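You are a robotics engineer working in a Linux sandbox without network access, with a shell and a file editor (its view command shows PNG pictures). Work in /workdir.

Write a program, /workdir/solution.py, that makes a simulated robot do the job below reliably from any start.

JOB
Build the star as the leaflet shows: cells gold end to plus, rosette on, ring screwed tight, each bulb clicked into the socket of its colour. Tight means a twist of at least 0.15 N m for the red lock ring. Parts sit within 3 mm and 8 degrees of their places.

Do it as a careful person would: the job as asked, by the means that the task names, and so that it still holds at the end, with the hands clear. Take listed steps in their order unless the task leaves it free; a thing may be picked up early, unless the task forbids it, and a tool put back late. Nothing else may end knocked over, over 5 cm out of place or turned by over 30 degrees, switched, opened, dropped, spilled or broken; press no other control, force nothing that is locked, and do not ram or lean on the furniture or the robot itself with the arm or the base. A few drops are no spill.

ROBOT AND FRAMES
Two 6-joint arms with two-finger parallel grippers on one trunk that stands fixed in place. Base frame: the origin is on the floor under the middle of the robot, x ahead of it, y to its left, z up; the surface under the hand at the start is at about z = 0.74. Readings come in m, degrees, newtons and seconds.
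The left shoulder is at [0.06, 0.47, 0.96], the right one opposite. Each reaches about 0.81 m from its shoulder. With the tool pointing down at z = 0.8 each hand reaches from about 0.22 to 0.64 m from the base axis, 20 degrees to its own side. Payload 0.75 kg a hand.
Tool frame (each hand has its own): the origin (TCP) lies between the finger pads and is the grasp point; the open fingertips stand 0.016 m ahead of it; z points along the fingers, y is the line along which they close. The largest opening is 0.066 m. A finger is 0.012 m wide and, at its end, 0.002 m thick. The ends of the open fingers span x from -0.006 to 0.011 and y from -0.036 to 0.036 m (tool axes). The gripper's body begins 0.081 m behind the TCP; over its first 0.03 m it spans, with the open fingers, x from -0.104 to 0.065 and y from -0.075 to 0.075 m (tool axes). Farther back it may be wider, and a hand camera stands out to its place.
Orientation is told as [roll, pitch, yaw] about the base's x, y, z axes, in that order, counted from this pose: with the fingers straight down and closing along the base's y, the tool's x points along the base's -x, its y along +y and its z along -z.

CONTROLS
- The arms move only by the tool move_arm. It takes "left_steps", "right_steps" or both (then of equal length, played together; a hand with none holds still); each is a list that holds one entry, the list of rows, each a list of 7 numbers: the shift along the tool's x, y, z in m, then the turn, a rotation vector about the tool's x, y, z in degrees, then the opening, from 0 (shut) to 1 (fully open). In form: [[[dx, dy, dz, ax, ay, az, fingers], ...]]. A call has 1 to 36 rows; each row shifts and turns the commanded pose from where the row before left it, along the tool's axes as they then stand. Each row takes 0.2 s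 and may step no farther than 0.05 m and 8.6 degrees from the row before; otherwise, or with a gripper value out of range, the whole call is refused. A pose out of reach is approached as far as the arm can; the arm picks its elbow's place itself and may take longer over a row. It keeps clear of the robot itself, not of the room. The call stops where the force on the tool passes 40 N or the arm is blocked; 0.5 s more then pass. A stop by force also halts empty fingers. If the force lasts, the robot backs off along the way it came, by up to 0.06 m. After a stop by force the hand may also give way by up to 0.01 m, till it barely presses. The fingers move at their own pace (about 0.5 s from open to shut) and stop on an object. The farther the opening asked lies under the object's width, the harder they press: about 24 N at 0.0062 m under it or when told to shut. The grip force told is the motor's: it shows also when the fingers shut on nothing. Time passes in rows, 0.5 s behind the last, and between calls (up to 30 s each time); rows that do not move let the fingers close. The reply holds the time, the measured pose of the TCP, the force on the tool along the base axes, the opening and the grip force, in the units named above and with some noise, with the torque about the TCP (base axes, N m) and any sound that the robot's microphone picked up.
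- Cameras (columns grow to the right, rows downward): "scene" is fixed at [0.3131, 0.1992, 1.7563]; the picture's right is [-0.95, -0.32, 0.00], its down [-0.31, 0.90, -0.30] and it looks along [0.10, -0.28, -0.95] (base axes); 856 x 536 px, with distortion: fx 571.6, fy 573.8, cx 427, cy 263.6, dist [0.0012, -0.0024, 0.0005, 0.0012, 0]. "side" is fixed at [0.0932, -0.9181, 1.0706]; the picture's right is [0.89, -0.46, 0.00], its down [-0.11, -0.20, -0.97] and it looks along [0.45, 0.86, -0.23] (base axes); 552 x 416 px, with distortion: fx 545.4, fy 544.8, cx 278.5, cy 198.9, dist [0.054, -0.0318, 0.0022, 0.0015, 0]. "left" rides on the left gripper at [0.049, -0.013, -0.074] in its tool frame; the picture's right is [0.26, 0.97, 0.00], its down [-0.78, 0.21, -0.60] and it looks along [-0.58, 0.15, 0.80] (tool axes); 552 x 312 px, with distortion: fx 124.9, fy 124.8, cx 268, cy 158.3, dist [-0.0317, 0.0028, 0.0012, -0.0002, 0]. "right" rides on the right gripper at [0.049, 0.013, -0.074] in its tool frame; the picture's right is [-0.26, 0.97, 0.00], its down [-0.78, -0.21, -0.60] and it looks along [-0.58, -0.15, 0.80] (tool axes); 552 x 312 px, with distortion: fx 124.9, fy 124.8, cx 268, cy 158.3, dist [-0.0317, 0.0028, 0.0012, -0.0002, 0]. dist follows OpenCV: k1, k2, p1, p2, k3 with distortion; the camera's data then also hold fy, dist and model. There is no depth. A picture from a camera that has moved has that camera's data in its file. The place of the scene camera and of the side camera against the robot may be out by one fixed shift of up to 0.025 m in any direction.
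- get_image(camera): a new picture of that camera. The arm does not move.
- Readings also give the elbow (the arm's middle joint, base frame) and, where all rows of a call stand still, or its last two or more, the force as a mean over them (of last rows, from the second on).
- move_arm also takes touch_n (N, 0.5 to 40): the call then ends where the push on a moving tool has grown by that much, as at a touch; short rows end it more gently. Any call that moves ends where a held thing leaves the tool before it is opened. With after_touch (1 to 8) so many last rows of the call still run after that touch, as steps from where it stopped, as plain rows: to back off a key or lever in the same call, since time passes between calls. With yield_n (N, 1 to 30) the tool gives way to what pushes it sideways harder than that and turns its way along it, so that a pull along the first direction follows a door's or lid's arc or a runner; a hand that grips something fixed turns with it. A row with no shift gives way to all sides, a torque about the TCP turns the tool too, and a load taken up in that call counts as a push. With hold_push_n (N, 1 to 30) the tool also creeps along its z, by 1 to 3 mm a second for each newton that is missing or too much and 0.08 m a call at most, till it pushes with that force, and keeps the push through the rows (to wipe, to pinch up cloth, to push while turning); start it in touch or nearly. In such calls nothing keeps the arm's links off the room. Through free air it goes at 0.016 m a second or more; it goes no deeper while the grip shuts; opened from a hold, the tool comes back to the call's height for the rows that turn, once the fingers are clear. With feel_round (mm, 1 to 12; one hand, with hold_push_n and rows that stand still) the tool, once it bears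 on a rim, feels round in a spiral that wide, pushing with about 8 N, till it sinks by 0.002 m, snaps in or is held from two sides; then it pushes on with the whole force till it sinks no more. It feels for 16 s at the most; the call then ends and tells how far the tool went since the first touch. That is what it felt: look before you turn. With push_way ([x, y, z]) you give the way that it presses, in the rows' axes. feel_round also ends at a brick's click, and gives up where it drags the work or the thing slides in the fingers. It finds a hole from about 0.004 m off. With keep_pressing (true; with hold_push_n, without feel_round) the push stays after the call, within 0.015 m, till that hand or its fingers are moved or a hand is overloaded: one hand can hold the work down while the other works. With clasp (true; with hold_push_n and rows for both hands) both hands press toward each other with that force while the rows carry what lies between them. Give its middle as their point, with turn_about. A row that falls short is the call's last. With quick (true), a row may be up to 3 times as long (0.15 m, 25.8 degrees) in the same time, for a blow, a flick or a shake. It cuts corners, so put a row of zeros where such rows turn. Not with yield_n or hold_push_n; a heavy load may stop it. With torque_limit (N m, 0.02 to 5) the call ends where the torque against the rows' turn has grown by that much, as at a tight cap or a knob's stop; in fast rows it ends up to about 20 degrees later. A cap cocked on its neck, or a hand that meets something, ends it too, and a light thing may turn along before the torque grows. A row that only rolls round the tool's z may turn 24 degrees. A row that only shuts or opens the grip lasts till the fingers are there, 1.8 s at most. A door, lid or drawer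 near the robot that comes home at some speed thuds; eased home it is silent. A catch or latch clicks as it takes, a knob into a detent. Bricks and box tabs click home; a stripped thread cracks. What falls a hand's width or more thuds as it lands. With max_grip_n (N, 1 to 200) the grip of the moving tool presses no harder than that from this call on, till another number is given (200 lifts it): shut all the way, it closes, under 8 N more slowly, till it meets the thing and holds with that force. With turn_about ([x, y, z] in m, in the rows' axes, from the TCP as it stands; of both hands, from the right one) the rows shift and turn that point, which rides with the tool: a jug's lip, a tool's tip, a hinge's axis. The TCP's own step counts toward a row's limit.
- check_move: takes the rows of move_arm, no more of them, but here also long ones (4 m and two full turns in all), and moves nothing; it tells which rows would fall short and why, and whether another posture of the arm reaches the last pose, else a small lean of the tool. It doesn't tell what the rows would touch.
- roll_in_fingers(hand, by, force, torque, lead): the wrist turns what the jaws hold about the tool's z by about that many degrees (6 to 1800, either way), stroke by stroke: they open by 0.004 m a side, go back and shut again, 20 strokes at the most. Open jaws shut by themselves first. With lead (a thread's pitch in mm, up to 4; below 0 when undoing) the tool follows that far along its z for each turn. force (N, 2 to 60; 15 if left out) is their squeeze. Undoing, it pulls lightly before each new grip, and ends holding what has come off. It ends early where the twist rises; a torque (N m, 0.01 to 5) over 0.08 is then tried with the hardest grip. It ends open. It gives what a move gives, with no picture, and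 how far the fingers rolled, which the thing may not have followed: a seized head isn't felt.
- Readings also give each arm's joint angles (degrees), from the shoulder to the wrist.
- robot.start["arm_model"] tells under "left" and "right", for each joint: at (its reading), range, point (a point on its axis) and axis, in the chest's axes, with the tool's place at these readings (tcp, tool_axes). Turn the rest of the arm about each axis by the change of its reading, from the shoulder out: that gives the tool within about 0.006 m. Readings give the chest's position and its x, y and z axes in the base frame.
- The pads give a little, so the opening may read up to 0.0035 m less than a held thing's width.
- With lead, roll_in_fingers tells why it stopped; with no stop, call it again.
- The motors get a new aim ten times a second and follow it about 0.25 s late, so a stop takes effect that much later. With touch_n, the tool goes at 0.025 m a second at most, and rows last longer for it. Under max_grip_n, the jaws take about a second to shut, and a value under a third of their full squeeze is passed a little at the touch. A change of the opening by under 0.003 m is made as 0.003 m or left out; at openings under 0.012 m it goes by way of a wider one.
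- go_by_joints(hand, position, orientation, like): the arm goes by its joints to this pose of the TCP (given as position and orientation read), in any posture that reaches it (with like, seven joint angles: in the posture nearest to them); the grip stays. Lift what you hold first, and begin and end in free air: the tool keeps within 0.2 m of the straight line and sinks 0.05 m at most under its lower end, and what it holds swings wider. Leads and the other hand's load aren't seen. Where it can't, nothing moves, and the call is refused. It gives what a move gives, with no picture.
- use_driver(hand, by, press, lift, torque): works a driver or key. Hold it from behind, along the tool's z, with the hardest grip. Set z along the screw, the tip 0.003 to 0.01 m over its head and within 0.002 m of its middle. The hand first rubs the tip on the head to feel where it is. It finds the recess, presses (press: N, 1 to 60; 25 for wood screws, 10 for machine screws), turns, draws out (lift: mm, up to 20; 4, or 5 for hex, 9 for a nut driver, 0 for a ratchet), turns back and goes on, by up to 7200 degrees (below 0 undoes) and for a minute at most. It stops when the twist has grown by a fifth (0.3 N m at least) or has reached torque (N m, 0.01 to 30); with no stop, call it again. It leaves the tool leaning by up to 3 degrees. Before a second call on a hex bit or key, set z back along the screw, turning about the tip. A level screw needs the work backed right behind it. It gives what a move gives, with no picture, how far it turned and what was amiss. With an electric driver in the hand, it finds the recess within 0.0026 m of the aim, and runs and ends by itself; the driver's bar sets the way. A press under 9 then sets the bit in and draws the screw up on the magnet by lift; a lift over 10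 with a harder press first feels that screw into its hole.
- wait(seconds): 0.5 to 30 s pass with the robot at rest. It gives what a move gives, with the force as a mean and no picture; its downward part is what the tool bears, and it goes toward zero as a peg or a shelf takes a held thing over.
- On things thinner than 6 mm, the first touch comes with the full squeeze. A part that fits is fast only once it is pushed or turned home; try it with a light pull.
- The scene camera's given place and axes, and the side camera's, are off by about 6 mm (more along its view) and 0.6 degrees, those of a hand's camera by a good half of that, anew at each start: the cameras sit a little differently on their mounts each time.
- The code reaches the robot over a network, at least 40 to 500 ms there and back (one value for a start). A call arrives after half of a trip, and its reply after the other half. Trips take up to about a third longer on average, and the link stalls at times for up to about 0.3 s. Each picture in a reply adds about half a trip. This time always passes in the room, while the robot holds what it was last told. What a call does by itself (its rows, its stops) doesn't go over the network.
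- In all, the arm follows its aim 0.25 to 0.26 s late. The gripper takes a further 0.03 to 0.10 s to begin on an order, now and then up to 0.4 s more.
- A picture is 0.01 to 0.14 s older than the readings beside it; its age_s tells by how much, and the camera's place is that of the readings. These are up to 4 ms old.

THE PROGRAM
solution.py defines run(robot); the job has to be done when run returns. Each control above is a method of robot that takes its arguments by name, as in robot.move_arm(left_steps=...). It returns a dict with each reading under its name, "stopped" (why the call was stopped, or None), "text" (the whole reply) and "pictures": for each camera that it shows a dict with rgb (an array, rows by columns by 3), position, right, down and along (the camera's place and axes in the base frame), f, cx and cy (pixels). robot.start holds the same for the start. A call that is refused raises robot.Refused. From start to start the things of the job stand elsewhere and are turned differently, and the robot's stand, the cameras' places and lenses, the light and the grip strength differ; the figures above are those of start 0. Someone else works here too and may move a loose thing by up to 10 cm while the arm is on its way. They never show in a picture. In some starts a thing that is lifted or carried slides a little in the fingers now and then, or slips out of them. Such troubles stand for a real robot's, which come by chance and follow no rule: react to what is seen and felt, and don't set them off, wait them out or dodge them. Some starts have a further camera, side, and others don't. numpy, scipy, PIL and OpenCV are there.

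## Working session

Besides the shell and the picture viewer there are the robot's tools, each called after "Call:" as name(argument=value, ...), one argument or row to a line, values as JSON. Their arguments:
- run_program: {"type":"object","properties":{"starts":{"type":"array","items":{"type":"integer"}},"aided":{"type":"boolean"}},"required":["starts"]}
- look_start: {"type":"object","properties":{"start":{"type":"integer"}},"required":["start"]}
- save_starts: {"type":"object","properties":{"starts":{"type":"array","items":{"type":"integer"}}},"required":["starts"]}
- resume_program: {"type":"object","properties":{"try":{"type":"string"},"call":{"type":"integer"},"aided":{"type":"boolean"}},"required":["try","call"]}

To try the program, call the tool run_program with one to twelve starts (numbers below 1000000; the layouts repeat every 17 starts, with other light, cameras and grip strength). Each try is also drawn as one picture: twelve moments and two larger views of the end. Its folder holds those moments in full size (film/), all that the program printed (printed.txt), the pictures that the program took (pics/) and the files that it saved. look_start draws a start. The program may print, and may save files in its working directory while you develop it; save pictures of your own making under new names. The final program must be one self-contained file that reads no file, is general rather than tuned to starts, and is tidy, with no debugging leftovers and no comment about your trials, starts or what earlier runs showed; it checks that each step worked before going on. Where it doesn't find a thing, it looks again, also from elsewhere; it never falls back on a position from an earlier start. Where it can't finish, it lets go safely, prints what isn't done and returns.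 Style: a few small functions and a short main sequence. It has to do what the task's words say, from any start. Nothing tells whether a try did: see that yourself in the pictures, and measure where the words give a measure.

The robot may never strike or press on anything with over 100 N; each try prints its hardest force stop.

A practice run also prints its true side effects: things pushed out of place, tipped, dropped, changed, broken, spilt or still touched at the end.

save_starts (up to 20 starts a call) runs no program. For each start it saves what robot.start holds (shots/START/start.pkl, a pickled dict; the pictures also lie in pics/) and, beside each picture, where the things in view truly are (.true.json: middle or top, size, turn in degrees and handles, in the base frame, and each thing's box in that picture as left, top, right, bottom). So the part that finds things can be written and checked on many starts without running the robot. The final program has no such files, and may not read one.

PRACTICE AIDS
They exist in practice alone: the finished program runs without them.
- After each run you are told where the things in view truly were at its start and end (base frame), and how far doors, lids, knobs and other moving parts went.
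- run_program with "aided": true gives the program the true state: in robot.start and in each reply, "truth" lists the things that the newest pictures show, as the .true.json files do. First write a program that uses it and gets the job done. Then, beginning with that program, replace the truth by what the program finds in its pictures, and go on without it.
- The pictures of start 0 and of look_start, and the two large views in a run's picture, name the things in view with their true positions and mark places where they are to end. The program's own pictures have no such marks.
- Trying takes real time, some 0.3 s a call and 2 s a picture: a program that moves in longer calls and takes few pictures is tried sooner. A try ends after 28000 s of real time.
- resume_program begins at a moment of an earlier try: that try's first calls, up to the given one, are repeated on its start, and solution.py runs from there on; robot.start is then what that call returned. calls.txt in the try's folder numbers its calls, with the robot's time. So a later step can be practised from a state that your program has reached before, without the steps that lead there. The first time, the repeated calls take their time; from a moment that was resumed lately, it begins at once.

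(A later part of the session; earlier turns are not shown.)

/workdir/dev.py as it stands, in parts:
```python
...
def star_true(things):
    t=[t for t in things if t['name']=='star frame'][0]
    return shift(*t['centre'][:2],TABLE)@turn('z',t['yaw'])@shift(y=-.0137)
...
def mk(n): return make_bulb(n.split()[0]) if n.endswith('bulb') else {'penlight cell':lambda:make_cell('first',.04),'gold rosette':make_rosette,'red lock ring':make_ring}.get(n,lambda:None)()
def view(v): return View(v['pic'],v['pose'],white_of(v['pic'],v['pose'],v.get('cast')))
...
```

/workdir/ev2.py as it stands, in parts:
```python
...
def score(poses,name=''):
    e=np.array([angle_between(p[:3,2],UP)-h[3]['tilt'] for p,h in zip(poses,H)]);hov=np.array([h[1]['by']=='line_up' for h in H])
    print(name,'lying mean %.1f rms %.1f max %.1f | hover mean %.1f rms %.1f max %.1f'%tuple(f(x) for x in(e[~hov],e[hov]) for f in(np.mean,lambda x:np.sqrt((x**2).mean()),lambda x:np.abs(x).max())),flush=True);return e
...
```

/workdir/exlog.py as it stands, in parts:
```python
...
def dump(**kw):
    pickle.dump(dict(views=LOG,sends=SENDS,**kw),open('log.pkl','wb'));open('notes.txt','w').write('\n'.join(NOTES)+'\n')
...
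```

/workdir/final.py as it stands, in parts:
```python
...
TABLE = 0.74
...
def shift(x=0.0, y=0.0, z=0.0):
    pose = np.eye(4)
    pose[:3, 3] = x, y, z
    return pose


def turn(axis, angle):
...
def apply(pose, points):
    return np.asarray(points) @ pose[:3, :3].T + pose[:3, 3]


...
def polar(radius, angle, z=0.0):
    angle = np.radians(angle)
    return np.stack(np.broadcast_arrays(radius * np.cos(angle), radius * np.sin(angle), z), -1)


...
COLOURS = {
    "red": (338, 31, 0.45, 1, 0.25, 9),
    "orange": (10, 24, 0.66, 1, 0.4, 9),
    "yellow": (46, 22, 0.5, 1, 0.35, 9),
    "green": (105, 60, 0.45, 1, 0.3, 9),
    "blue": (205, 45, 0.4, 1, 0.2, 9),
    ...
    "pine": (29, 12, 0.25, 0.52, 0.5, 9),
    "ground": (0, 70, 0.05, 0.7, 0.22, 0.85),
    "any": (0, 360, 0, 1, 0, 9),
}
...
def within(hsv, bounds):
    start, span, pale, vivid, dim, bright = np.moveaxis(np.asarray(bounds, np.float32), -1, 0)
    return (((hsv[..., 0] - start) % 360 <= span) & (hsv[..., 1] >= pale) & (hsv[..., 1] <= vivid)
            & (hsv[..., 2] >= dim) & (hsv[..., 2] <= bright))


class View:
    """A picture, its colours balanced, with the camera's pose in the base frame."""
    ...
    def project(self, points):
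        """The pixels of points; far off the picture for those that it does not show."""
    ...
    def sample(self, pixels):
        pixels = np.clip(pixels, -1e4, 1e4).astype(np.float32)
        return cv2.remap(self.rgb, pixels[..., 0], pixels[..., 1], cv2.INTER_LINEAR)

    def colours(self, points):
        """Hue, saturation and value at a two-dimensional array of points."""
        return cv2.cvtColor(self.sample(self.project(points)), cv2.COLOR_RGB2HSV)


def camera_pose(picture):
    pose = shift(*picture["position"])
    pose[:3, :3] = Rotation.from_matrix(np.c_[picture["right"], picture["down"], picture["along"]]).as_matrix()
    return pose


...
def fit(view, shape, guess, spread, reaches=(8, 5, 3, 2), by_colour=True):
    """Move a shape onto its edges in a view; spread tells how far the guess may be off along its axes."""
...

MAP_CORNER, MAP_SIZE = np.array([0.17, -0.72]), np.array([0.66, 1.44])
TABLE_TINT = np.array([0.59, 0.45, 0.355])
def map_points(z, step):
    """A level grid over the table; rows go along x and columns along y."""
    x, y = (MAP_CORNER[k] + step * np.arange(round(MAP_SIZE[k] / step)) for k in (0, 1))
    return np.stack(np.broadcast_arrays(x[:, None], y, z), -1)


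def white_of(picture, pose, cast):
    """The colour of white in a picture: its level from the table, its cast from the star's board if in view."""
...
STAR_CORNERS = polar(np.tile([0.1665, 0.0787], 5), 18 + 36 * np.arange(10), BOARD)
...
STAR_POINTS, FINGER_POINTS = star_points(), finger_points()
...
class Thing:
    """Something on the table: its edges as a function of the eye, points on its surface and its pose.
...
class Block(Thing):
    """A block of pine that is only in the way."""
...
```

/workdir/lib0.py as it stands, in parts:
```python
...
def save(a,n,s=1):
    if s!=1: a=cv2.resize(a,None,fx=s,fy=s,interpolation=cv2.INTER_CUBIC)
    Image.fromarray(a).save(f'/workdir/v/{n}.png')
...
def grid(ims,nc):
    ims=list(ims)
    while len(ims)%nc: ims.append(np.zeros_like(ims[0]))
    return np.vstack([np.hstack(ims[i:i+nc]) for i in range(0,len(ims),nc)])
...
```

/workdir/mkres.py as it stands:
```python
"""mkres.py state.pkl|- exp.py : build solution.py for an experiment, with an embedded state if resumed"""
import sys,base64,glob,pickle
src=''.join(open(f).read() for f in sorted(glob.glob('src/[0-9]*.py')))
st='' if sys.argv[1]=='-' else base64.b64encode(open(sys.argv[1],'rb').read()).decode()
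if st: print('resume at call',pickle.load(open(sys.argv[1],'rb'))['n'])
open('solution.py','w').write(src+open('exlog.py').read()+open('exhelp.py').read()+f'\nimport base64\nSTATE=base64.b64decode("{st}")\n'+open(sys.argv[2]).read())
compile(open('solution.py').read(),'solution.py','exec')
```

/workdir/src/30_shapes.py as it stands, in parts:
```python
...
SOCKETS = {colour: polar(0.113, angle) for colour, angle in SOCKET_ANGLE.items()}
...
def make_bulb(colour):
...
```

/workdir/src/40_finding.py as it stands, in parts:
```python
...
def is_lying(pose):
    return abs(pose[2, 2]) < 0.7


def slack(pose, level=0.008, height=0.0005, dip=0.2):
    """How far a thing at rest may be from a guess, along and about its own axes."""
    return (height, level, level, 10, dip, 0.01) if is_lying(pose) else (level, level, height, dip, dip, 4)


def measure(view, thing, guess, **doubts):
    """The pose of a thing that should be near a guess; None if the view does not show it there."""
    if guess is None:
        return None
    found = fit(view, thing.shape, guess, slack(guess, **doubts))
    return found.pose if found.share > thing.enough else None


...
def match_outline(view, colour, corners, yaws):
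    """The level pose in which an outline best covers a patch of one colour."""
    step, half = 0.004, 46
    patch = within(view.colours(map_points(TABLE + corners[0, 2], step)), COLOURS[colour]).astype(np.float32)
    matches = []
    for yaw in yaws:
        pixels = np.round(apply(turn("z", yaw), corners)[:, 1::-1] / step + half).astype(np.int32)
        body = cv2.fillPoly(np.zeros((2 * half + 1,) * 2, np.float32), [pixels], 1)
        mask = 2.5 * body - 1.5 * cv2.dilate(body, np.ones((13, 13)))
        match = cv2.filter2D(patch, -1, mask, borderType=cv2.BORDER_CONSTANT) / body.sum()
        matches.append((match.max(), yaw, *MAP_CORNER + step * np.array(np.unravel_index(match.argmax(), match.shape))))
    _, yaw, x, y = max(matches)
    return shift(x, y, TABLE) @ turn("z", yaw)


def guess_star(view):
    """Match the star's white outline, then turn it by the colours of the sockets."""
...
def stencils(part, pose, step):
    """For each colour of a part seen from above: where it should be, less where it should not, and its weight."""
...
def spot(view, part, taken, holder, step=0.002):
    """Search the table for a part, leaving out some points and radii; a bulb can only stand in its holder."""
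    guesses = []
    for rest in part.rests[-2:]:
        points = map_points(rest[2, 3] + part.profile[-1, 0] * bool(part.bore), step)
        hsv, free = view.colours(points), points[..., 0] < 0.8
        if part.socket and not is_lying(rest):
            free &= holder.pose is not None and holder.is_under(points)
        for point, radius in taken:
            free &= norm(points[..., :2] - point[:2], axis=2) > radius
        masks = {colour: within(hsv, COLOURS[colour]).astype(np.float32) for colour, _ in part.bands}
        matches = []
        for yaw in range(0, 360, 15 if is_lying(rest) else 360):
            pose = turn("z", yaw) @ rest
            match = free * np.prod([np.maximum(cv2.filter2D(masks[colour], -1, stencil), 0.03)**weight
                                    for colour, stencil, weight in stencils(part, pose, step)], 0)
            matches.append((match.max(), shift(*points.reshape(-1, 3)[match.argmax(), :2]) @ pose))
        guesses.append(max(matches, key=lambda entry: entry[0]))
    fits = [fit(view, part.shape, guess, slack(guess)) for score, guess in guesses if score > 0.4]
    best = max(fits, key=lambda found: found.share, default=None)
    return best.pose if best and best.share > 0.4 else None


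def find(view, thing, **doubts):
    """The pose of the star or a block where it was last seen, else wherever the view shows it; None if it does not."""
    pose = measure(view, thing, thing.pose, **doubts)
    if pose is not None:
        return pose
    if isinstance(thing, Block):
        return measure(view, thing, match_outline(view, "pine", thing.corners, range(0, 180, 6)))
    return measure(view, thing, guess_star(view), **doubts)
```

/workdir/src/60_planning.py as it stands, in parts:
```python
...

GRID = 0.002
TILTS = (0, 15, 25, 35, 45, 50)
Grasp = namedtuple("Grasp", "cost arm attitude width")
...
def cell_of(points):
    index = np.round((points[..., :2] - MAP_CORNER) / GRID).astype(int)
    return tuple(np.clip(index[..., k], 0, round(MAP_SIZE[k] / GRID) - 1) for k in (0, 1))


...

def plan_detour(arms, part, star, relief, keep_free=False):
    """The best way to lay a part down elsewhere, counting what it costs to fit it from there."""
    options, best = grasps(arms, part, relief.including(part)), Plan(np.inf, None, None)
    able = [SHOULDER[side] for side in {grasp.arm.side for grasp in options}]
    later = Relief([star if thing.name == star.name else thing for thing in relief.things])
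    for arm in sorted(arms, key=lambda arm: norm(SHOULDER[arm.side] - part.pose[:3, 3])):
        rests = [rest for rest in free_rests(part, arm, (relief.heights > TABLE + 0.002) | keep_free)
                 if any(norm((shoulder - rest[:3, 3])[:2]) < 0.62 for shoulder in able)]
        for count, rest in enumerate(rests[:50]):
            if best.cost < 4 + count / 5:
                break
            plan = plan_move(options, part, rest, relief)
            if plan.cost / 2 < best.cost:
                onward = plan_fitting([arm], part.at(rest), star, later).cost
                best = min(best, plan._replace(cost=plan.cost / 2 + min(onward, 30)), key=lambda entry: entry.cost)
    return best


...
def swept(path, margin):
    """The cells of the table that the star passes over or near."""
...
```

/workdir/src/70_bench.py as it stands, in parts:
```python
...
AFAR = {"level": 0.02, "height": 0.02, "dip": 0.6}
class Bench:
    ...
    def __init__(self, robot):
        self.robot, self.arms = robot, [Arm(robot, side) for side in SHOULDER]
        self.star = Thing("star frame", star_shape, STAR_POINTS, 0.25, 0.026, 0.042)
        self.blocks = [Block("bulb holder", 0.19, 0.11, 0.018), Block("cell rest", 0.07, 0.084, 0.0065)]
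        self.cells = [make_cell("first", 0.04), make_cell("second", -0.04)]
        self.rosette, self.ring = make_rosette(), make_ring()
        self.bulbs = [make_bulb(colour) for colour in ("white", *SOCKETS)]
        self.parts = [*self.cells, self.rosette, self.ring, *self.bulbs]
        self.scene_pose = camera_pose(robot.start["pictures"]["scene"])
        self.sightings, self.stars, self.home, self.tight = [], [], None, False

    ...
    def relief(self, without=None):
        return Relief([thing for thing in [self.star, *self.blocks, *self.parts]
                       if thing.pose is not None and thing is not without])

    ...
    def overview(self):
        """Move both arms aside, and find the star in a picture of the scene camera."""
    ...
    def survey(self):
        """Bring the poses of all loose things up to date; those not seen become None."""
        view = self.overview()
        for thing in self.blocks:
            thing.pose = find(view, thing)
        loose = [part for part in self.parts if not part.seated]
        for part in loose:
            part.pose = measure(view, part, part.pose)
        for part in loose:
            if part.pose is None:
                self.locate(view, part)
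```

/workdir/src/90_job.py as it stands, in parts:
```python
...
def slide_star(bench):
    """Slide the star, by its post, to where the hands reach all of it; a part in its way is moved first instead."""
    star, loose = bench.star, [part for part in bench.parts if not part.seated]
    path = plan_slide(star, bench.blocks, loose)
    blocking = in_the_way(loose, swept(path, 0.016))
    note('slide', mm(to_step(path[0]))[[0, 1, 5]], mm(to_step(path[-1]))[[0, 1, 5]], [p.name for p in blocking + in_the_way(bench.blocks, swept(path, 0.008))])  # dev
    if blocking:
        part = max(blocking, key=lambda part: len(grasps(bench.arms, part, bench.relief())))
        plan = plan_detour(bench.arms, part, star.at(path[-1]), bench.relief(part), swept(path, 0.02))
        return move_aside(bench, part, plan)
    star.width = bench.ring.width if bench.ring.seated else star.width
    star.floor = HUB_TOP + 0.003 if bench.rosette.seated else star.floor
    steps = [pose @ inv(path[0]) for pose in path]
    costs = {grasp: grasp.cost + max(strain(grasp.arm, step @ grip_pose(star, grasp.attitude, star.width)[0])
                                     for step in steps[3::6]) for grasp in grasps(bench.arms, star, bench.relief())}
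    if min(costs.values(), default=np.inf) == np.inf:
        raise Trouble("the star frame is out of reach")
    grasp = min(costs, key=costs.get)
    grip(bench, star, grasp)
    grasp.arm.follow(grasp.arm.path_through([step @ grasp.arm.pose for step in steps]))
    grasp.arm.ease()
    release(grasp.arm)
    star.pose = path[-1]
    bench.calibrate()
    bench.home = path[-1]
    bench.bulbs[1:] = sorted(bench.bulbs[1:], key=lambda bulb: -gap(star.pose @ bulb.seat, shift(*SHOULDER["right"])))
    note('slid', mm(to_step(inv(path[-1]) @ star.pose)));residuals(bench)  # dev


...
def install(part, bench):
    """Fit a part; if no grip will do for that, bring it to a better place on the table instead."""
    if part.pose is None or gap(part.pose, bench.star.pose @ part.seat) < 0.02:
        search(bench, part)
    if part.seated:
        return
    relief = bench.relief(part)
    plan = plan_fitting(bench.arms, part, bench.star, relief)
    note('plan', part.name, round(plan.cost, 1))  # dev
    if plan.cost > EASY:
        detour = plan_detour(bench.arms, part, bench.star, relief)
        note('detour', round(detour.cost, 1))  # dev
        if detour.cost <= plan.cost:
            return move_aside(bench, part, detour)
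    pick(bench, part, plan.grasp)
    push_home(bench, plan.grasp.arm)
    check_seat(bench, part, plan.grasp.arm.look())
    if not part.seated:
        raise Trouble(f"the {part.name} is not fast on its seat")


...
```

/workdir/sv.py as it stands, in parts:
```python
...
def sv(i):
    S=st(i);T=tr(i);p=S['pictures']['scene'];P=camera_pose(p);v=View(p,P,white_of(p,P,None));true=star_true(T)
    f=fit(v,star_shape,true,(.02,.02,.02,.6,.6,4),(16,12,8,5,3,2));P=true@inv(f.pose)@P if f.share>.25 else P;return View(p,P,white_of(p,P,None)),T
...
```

```bash
cd /workdir && cat > t.py <<'EOF'
from sv import *
v,T=sv(225);c=np.array([t for t in T if t['name']=='orange bulb'][0]['centre']);part=make_bulb('orange')
step=.002;rest=part.rests[1];points=map_points(rest[2,3],step);hsv=v.colours(points);i,j=np.round((c[:2]-MAP_CORNER)/step).astype(int)
masks={k:within(hsv,COLOURS[k]).astype(np.float32) for k,_ in part.bands}
best=[]
for yaw in range(0,360,15):
    pose=turn('z',yaw)@rest;ms=[(cv2.filter2D(masks[k],-1,s),w) for k,s,w in stencils(part,pose,step)]
    m=np.prod([np.maximum(a,.03)**w for a,w in ms],0);k=np.unravel_index(m.argmax(),m.shape);best.append((m.max(),yaw,points[k],[round(float(a[k]),2) for a,w in ms]))
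b=max(best,key=lambda e:e[0]);print(b,c);g=shift(*b[2][:2])@turn('z',b[1])@rest;f=fit(v,part.shape,g,slack(g));print(f.share)
sl=np.s_[i-25:i+25,j-25:j+25]
ims=[np.clip(v.sample(v.project(points))[sl]*230,0,255).astype(np.uint8)]+[np.dstack([masks[k][sl]*255]*3).astype(np.uint8) for k in masks]
save(cv2.resize(np.hstack(ims),None,fx=6,fy=6,interpolation=0),'a');print(v.picture['f'],v.pose[:3,3])
print(hsv[i-14:i+14:2,j].round(2))
EOF
python3 t.py
```

```text
(np.float64(0.3407433297071019), 15, array([ 0.35, -0.22,  0.75]), [0.14, -0.0, 0.86]) [ 0.35 -0.21  0.75]
0.484375
401.1 [0.52 0.11 1.89]
[[43.32  0.41  0.73]
 [44.45  0.38  0.78]
 [49.9   0.44  0.53]
 [66.16  0.43  0.29]
 [39.32  0.55  0.33]
 [22.83  0.67  0.68]
 [20.22  0.78  0.91]
 [20.53  0.81  0.98]
 [20.49  0.8   1.01]
 [20.45  0.78  1.03]
 [20.65  0.76  1.02]
 [20.49  0.75  1.  ]
 [20.13  0.74  0.96]
 [20.3   0.72  0.87]]
```

View /workdir/v/a.png

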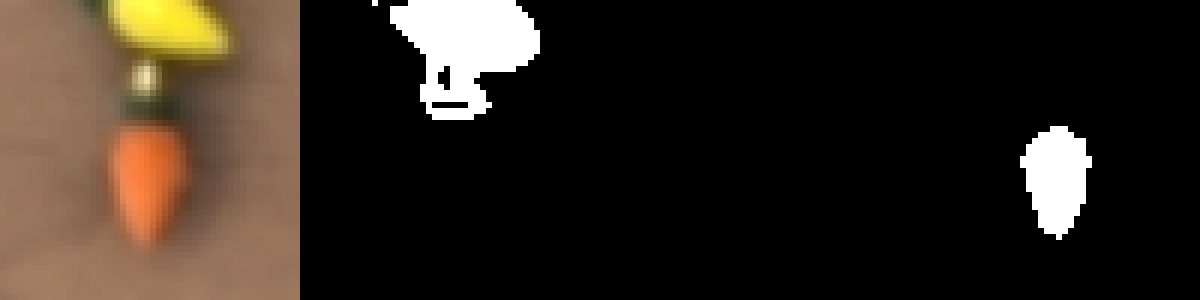

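```bash
cd /workdir && cat > t2.py <<'EOF'
import sys
from sv import *
out=[]
for i in eval(sys.argv[1]):
    v,T=sv(i);star=star_true(T);step=.002
    taken=[(apply(star,c),.018) for c in SOCKETS.values()]+[(star[:3,3],.062)]
    for name in sorted({t['name'] for t in T}):
        part=mk(name)
        if part is None: continue
        rest=part.rests[-2:][0];points=map_points(rest[2,3]+part.profile[-1,0]*bool(part.bore),step);hsv=v.colours(points);free=points[...,0]<.8
        for p,r in taken: free&=norm(points[...,:2]-p[:2],axis=2)>r
        masks={k:within(hsv,COLOURS[k]).astype(np.float32) for k,_ in part.bands}
        cs=[np.array(t['centre']) for t in T if t['name']==name];ds=[norm(points[...,:2]-c[:2],axis=2) for c in cs];far=free&(np.min(ds,0)>.035)
        B={f:(np.zeros(free.shape),np.zeros(free.shape)) for f in(.03,.1)}
        for yaw in range(0,360,15 if is_lying(rest) else 360):
            ms=[(cv2.filter2D(masks[k],-1,s),w) for k,s,w in stencils(part,turn('z',yaw)@rest,step)]
            for f,(bm,by) in B.items():
                m=np.exp(sum(np.log(np.maximum(a,f))*np.float32(w) for a,w in ms));by[m>bm]=yaw;np.maximum(bm,m,out=bm)
        for c,d in list(zip(cs,ds))+[(None,None)]:
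            row=[i,name,c is not None]
            for f,(bm,by) in B.items():
                m=bm*(far if c is None else d<.012);k=np.unravel_index(m.argmax(),m.shape);g=shift(*points[k][:2])@turn('z',by[k])@rest
                row+=[m.max(),fit(v,part.shape,g,slack(g)).share if m.max()>.25 else 0]
            h=v.colours(points[k]*[1,1,0]+[0,0,.75]+polar(np.linspace(.2,1,4)[:,None]*(.065 if 'ros' in name else .035),np.arange(0,360,20)))
            out.append(row+[((h[...,2]<.36)&(h[...,1]<.25)).mean(),*points[k][:2],len(cs)])
pickle.dump(out,open(sys.argv[2],'wb'))
EOF
export OMP_NUM_THREADS=1 OPENBLAS_NUM_THREADS=1; time (timeout 570 python3 t2.py "range(200,250)" a.pkl & timeout 570 python3 t2.py "range(250,300)" b.pkl; wait)
```

```text
real	9m30.023s
user	18m23.854s
sys	0m1.100s
```

```bash
cd /workdir && export OMP_NUM_THREADS=1 OPENBLAS_NUM_THREADS=1; (python3 t2.py "range(200,250)" a.pkl & python3 t2.py "range(250,300)" b.pkl; wait); echo done
```

```text
done
```

```bash
cd /workdir && cat > t.py <<'EOF'
import pickle,numpy as np
np.set_printoptions(linewidth=200,suppress=True,precision=2)
R=pickle.load(open('a.pkl','rb'))+pickle.load(open('b.pkl','rb'))
for n in sorted({r[1] for r in R}):
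    t=np.array([[r[0]]+r[3:] for r in R if r[1]==n and r[2]]);f=np.array([[r[0]]+r[3:] for r in R if r[1]==n and not r[2]])
    t=t[t[:,5]<(.35 if 'cell' in n else .1)];f=f[f[:,8]==(2 if 'cell' in n else 1)]
    print(n,len(t),'true score.03',np.sort(t[:,1])[:5],'score.1',np.sort(t[:,3])[:5],'share',np.sort(t[:,4])[:5])
    k=np.argsort(-f[:,3])[:3];print('     false',f[k][:,[0,1,3,4,5,6,7]].tolist().__repr__()[:0],f[k][:,[0,1,3,4,5,6,7]].round(2).tolist())
EOF
python3 t.py
```

```text
blue bulb 85 true score.03 [0.76 0.76 0.76 0.77 0.79] score.1 [0.76 0.76 0.76 0.77 0.79] share [0.77 0.78 0.78 0.78 0.78]
     false  [[293.0, 0.17, 0.25, 0.16, 0.07, 0.58, -0.11], [220.0, 0.16, 0.24, 0.0, 0.57, 0.48, -0.0], [218.0, 0.15, 0.22, 0.0, 0.04, 0.51, -0.05]]
gold rosette 97 true score.03 [0.84 0.87 0.87 0.89 0.9 ] score.1 [0.84 0.87 0.87 0.89 0.9 ] share [0.86 0.88 0.9  0.9  0.92]
     false  [[281.0, 0.3, 0.3, 0.11, 0.03, 0.64, 0.4], [294.0, 0.29, 0.29, 0.05, 0.17, 0.63, 0.39], [260.0, 0.25, 0.25, 0.08, 0.01, 0.6, 0.39]]
green bulb 90 true score.03 [0.58 0.63 0.71 0.76 0.78] score.1 [0.63 0.67 0.71 0.76 0.78] share [0.64 0.76 0.77 0.79 0.8 ]
     false  [[235.0, 0.17, 0.24, 0.0, 0.18, 0.53, 0.09], [288.0, 0.19, 0.23, 0.0, 0.0, 0.48, 0.1], [293.0, 0.18, 0.23, 0.0, 0.36, 0.45, -0.11]]
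orange bulb 85 true score.03 [0.31 0.31 0.31 0.32 0.33] score.1 [0.4  0.4  0.41 0.42 0.43] share [0.2  0.23 0.25 0.25 0.27]
     false  [[277.0, 0.16, 0.24, 0.0, 0.11, 0.57, 0.2], [230.0, 0.16, 0.24, 0.0, 0.0, 0.69, -0.58], [288.0, 0.16, 0.23, 0.0, 0.0, 0.66, -0.7]]
penlight cell 170 true score.03 [0.4  0.57 0.62 0.64 0.67] score.1 [0.4  0.57 0.62 0.64 0.67] share [0.48 0.52 0.54 0.56 0.57]
     false  [[204.0, 0.55, 0.55, 0.43, 0.49, 0.38, 0.25], [269.0, 0.54, 0.54, 0.3, 0.03, 0.6, -0.21], [235.0, 0.54, 0.54, 0.33, 0.39, 0.39, -0.31]]
red bulb 82 true score.03 [0.54 0.59 0.7  0.72 0.73] score.1 [0.57 0.59 0.7  0.72 0.73] share [0.69 0.69 0.69 0.72 0.73]
     false  [[224.0, 0.31, 0.46, 0.14, 0.0, 0.26, -0.72], [281.0, 0.29, 0.43, 0.24, 0.25, 0.19, -0.57], [202.0, 0.28, 0.42, 0.0, 0.26, 0.63, -0.62]]
red lock ring 90 true score.03 [0.7  0.78 0.78 0.79 0.79] score.1 [0.7  0.78 0.78 0.79 0.79] share [0.77 0.78 0.78 0.78 0.78]
     false  [[221.0, 0.56, 0.56, 0.0, 0.36, 0.17, 0.14], [255.0, 0.53, 0.53, 0.11, 0.57, 0.17, 0.3], [239.0, 0.53, 0.53, 0.1, 0.25, 0.17, -0.72]]
white bulb 83 true score.03 [0.03 0.75 0.77 0.77 0.79] score.1 [0.1  0.75 0.77 0.77 0.79] share [0.   0.75 0.77 0.77 0.77]
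     false  [[223.0, 0.46, 0.54, 0.34, 0.14, 0.61, 0.08], [298.0, 0.44, 0.51, 0.39, 0.0, 0.74, 0.04], [299.0, 0.43, 0.51, 0.44, 0.0, 0.71, -0.19]]
yellow bulb 72 true score.03 [0.58 0.58 0.7  0.75 0.78] score.1 [0.59 0.63 0.7  0.75 0.78] share [0.61 0.66 0.67 0.74 0.75]
     false  [[239.0, 0.18, 0.27, 0.23, 0.12, 0.62, 0.21], [273.0, 0.16, 0.24, 0.0, 0.35, 0.59, 0.19], [276.0, 0.16, 0.23, 0.0, 0.03, 0.39, 0.01]]
```

```bash
cd /workdir && cat > t.py <<'EOF'
from sv import *
R=pickle.load(open('a.pkl','rb'))+pickle.load(open('b.pkl','rb'))
sel=sorted([r for r in R if r[2] and r[1]=='orange bulb' and r[7]<.1],key=lambda r:r[3])[:15]+sorted([r for r in R if r[2] and r[1]=='white bulb' and r[7]<.1],key=lambda r:r[3])[:1]+sorted([r for r in R if r[2] and 'cell' in r[1] and r[7]<.35],key=lambda r:r[3])[:2]
ims=[]
for r in sel:
    v,T=sv(r[0]);x,y=np.mgrid[-.06:.06:.0005,-.06:.06:.0005];im=np.clip(v.sample(v.project(np.dstack([x+r[8],y+r[9],0*x+.75])))*230,0,255).astype(np.uint8)
    cv2.putText(im,f'{r[0]} L{r[0]%17} {r[3]:.2f} {r[6]:.2f}',(3,16),0,.5,(0,255,0),1);ims.append(im)
save(grid(ims,6),'a')
EOF
python3 t.py
```

```text
(no output)
```

View /workdir/v/a.png

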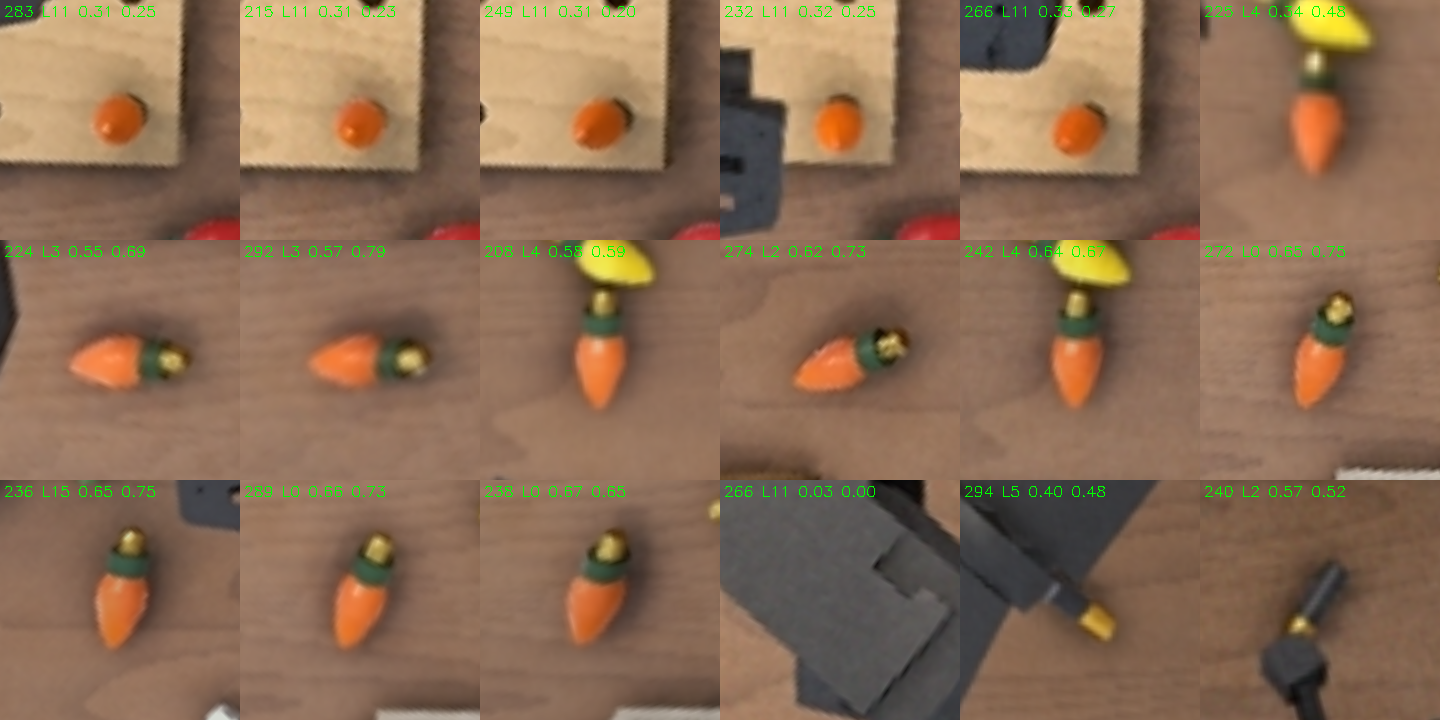

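```bash
cd /workdir && python3 - <<'EOF'
def sub(path, a, b):
    s = open(path).read()
    assert s.count(a) == 1, (path, a, s.count(a))
    open(path, 'w').write(s.replace(a, b))
sub('src/20_vision.py', '''    "ground": (0, 70, 0.05, 0.7, 0.22, 0.85),
''', '''    "table": (14, 17, 0.24, 0.54, 0.25, 0.8),
    "ground": (0, 70, 0.05, 0.7, 0.22, 0.85),
''')
sub('src/40_finding.py', '''    """The level pose in which an outline best covers a patch of one colour."""
    step, half = 0.004, 46
    patch = within(view.colours(map_points(TABLE + corners[0, 2], step)), COLOURS[colour]).astype(np.float32)
    matches = []
    for yaw in yaws:
        pixels = np.round(apply(turn("z", yaw), corners)[:, 1::-1] / step + half).astype(np.int32)
        body = cv2.fillPoly(np.zeros((2 * half + 1,) * 2, np.float32), [pixels], 1)
        mask = 2.5 * body - 1.5 * cv2.dilate(body, np.ones((13, 13)))
        match = cv2.filter2D(patch, -1, mask, borderType=cv2.BORDER_CONSTANT) / body.sum()
''', '''    """The level pose in which an outline best covers a patch of one colour that has the table round it."""
    step, half = 0.004, 46
    hsv = view.colours(map_points(TABLE + corners[0, 2], step))
    patch, table = (within(hsv, COLOURS[name]).astype(np.float32) for name in (colour, "table"))
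    matches = []
    for yaw in yaws:
        pixels = np.round(apply(turn("z", yaw), corners)[:, 1::-1] / step + half).astype(np.int32)
        body = cv2.fillPoly(np.zeros((2 * half + 1,) * 2, np.float32), [pixels], 1)
        around = cv2.dilate(body, np.ones((13, 13))) - body
        match = cv2.filter2D(patch, -1, (body - 1.5 * around) / body.sum())
        match *= 0.3 + cv2.filter2D(table, -1, around / around.sum())
''')
sub('src/40_finding.py', "stencil), 0.03)**weight", "stencil), 0.1)**weight")
sub('src/40_finding.py', '''    """The pose of the star or a block where it was last seen, else wherever the view shows it; None if it does not."""
    pose = measure(view, thing, thing.pose, **doubts)
    if pose is not None:
        return pose
    if isinstance(thing, Block):
        return measure(view, thing, match_outline(view, "pine", thing.corners, range(0, 180, 6)))
    return measure(view, thing, guess_star(view), **doubts)
''', '''    """The pose of the star or a block where it was, unless the view shows it better elsewhere; None if nowhere."""
    is_block = isinstance(thing, Block)
    guess = match_outline(view, "pine", thing.corners, range(0, 180, 6)) if is_block else guess_star(view)
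    fits = [fit(view, thing.shape, pose, slack(pose, **doubts)) for pose in (thing.pose, guess) if pose is not None]
    best = fits[-1] if fits[-1].share > fits[0].share + 0.1 else fits[0]
    return best.pose if best.share > thing.enough else None


def bare_table(view):
    """The cells of the map that show the table, with nothing larger than a bulb on it."""
    table = within(view.colours(map_points(TABLE, GRID)), COLOURS["table"]).astype(np.uint8)
    return cv2.morphologyEx(table, cv2.MORPH_CLOSE, np.ones((23, 23))) > 0
''')
sub('src/60_planning.py', "GRID = 0.002\n", "")
sub('src/20_vision.py', "MAP_CORNER, MAP_SIZE = np.array([0.17, -0.72]), np.array([0.66, 1.44])", "MAP_CORNER, MAP_SIZE, GRID = np.array([0.17, -0.72]), np.array([0.66, 1.44]), 0.002")
sub('src/60_planning.py', "def plan_detour(arms, part, star, relief, keep_free=False):\n    \"\"\"The best way to lay a part down elsewhere, counting",
 "def plan_detour(arms, part, star, relief, allowed):\n    \"\"\"The best way to lay a part down on allowed cells, counting")
sub('src/60_planning.py', "(relief.heights > TABLE + 0.002) | keep_free)", "(relief.heights > TABLE + 0.002) | ~allowed)")
sub('src/90_job.py', "bench.relief(part), swept(path, 0.02))", "bench.relief(part), bench.bare & ~swept(path, 0.02))")
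sub('src/90_job.py', "detour = plan_detour(bench.arms, part, bench.star, relief)", "detour = plan_detour(bench.arms, part, bench.star, relief, bench.bare)")
sub('src/70_bench.py', "self.sightings, self.stars, self.home, self.tight = [], [], None, False", "self.sightings, self.stars, self.home, self.bare, self.tight = [], [], None, None, False")
sub('src/70_bench.py', '''        view = self.overview()
        for thing in self.blocks:''', '''        view = self.overview()
        self.bare = bare_table(view)
        for thing in self.blocks:''')
EOF
python3 build.py final.py | grep -v "unused local"
cat > t.py <<'EOF'
from sv import *
import json,glob
from PIL import Image
ims=[]
for s in range(100,112):
    D=f'runs/043_start{s}/pics/';n=sorted(glob.glob(D+'*_scene.png'))[3][:-4]
    p=json.load(open(n+'.json'));p['rgb']=np.array(Image.open(n+'.png').convert('RGB'));P=camera_pose(p);v=View(p,P,white_of(p,P,None))
    im=np.clip(v.sample(v.project(map_points(TABLE,GRID)))*230,0,255).astype(np.uint8);m=bare_table(v);im[~m]=im[~m]*.5+[0,0,120]
    for B in Block("bulb holder", 0.19, 0.11, 0.018), Block("cell rest", 0.07, 0.084, 0.0065):
        q=find(v,B)
        if q is not None: cv2.polylines(im,[np.c_[cell_of(apply(q,B.corners))[::-1]].astype(np.int32)],True,(0,255,0),2)
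    q=find(v,Thing("star frame", star_shape, STAR_POINTS, 0.25),**AFAR);cv2.polylines(im,[np.c_[cell_of(apply(q,STAR_CORNERS))[::-1]].astype(np.int32)],True,(255,0,0),2)
    im=cv2.resize(np.ascontiguousarray(im[::-1,::-1]),None,fx=.66,fy=.66,interpolation=cv2.INTER_AREA);cv2.putText(im,f'{s}',(5,18),0,.6,(0,255,0),1);ims.append(im)
save(grid(ims,3),'a')
EOF
python3 t.py
```

```text
unused globals set()
unread attrs set()
unused methods set()
1597 lines; longest 120 ; over 120: 0
```

View /workdir/v/a.png

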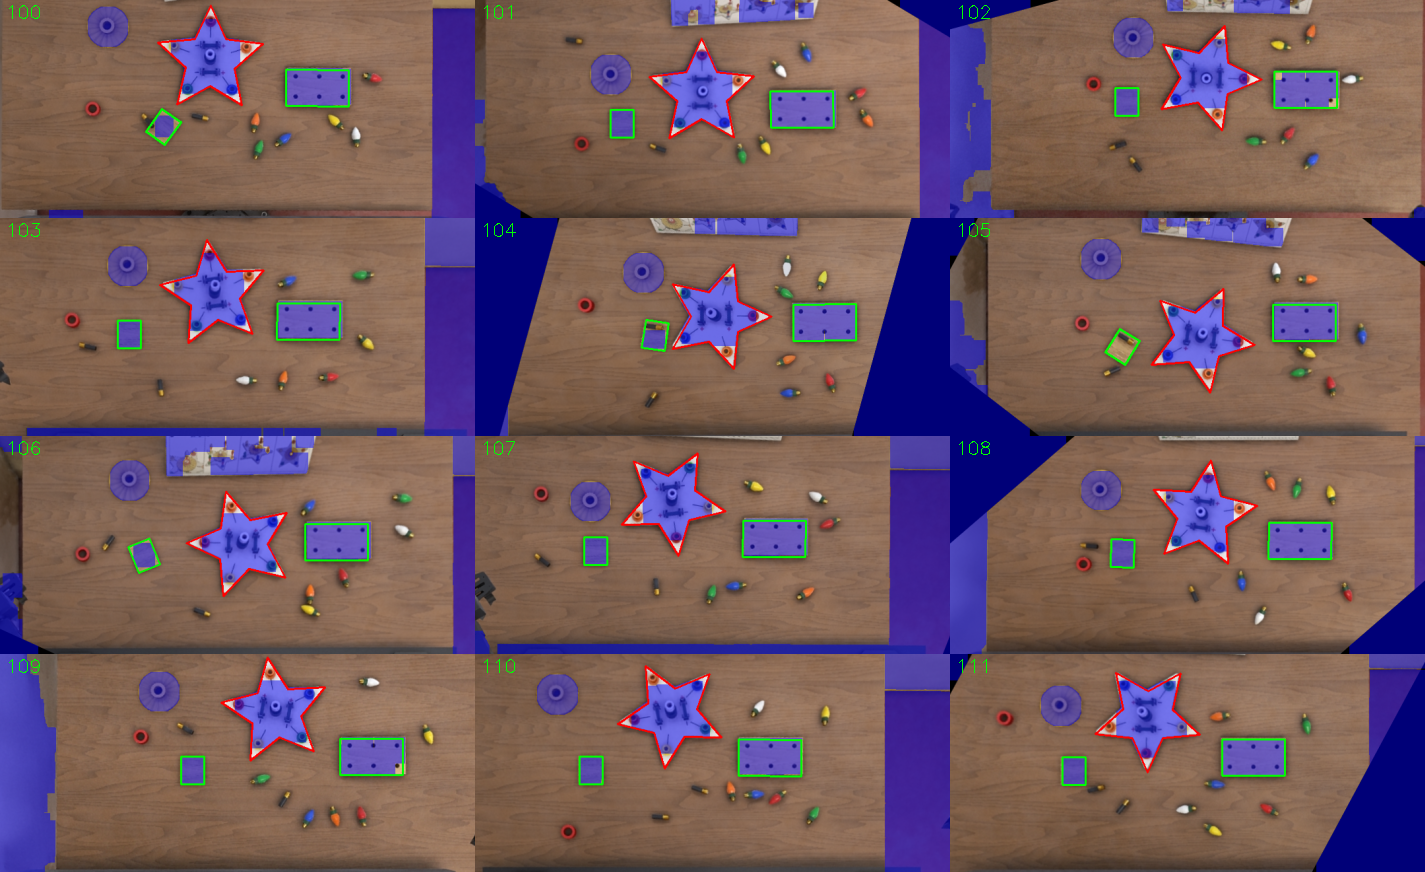

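```bash
cd /workdir; cat exrun.py; grep -n "scene_pose\|home" exhelp.py; python3 mkres.py - exrun.py; python3 -c "import solution"
```

```text
_run=run;_do_next=do_next;_Bench=Bench;K=[0]
def do_next(b,tries):
    K[0]+=1
    TAG[0]=steps_left(b)[0][0]
    keep(b,f'k{K[0]}',k=K[0]);note('k',K[0],'t',max(a.reply['time'] for a in b.arms))
    if 'HOOK' in globals(): HOOK(b,K[0])
    return _do_next(b,tries)
def run(robot):
    global Bench
    ROBOT[0]=robot;LOUD[0]=False
    gi=robot.get_image
    def get_image(**k):
        r=gi(**k);TR.append((robot._n,k['camera'],r.get('truth'),r.get('time')))
        if 'heard' in r['text']: note('HEARD IN PICTURE',r['text'][-200:])
        return r
    robot.get_image=get_image
    if STATE:
        b,S=restore(robot);K[0]=S['k']-1;Bench=lambda r:b
    try: _run(robot)
    finally:
        for v in LOG: v['pic']=dict(v['pic'],rgb=cv2.imencode('.png',v['pic']['rgb'])[1])
        dump(truth=TR,base=BASE[0])
TR=[]
11:      things=[{k:x for k,x in t.__dict__.items() if k in('pose','seated','width','floor','clicked','seat')} for t in [b.star,*b.blocks,*b.parts]],scene_pose=b.scene_pose,stars=b.stars,home=b.home,tight=b.tight,order=[u.name for u in b.bulbs],
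20:    b.scene_pose,b.stars=S['scene_pose'],S['stars'];b.sightings=[Sighting(b.arms[s[0]],*s[1:]) for s in S['sightings']]
21:    b.home=S['home'];b.tight=S.get('tight',S['k']>7)
```

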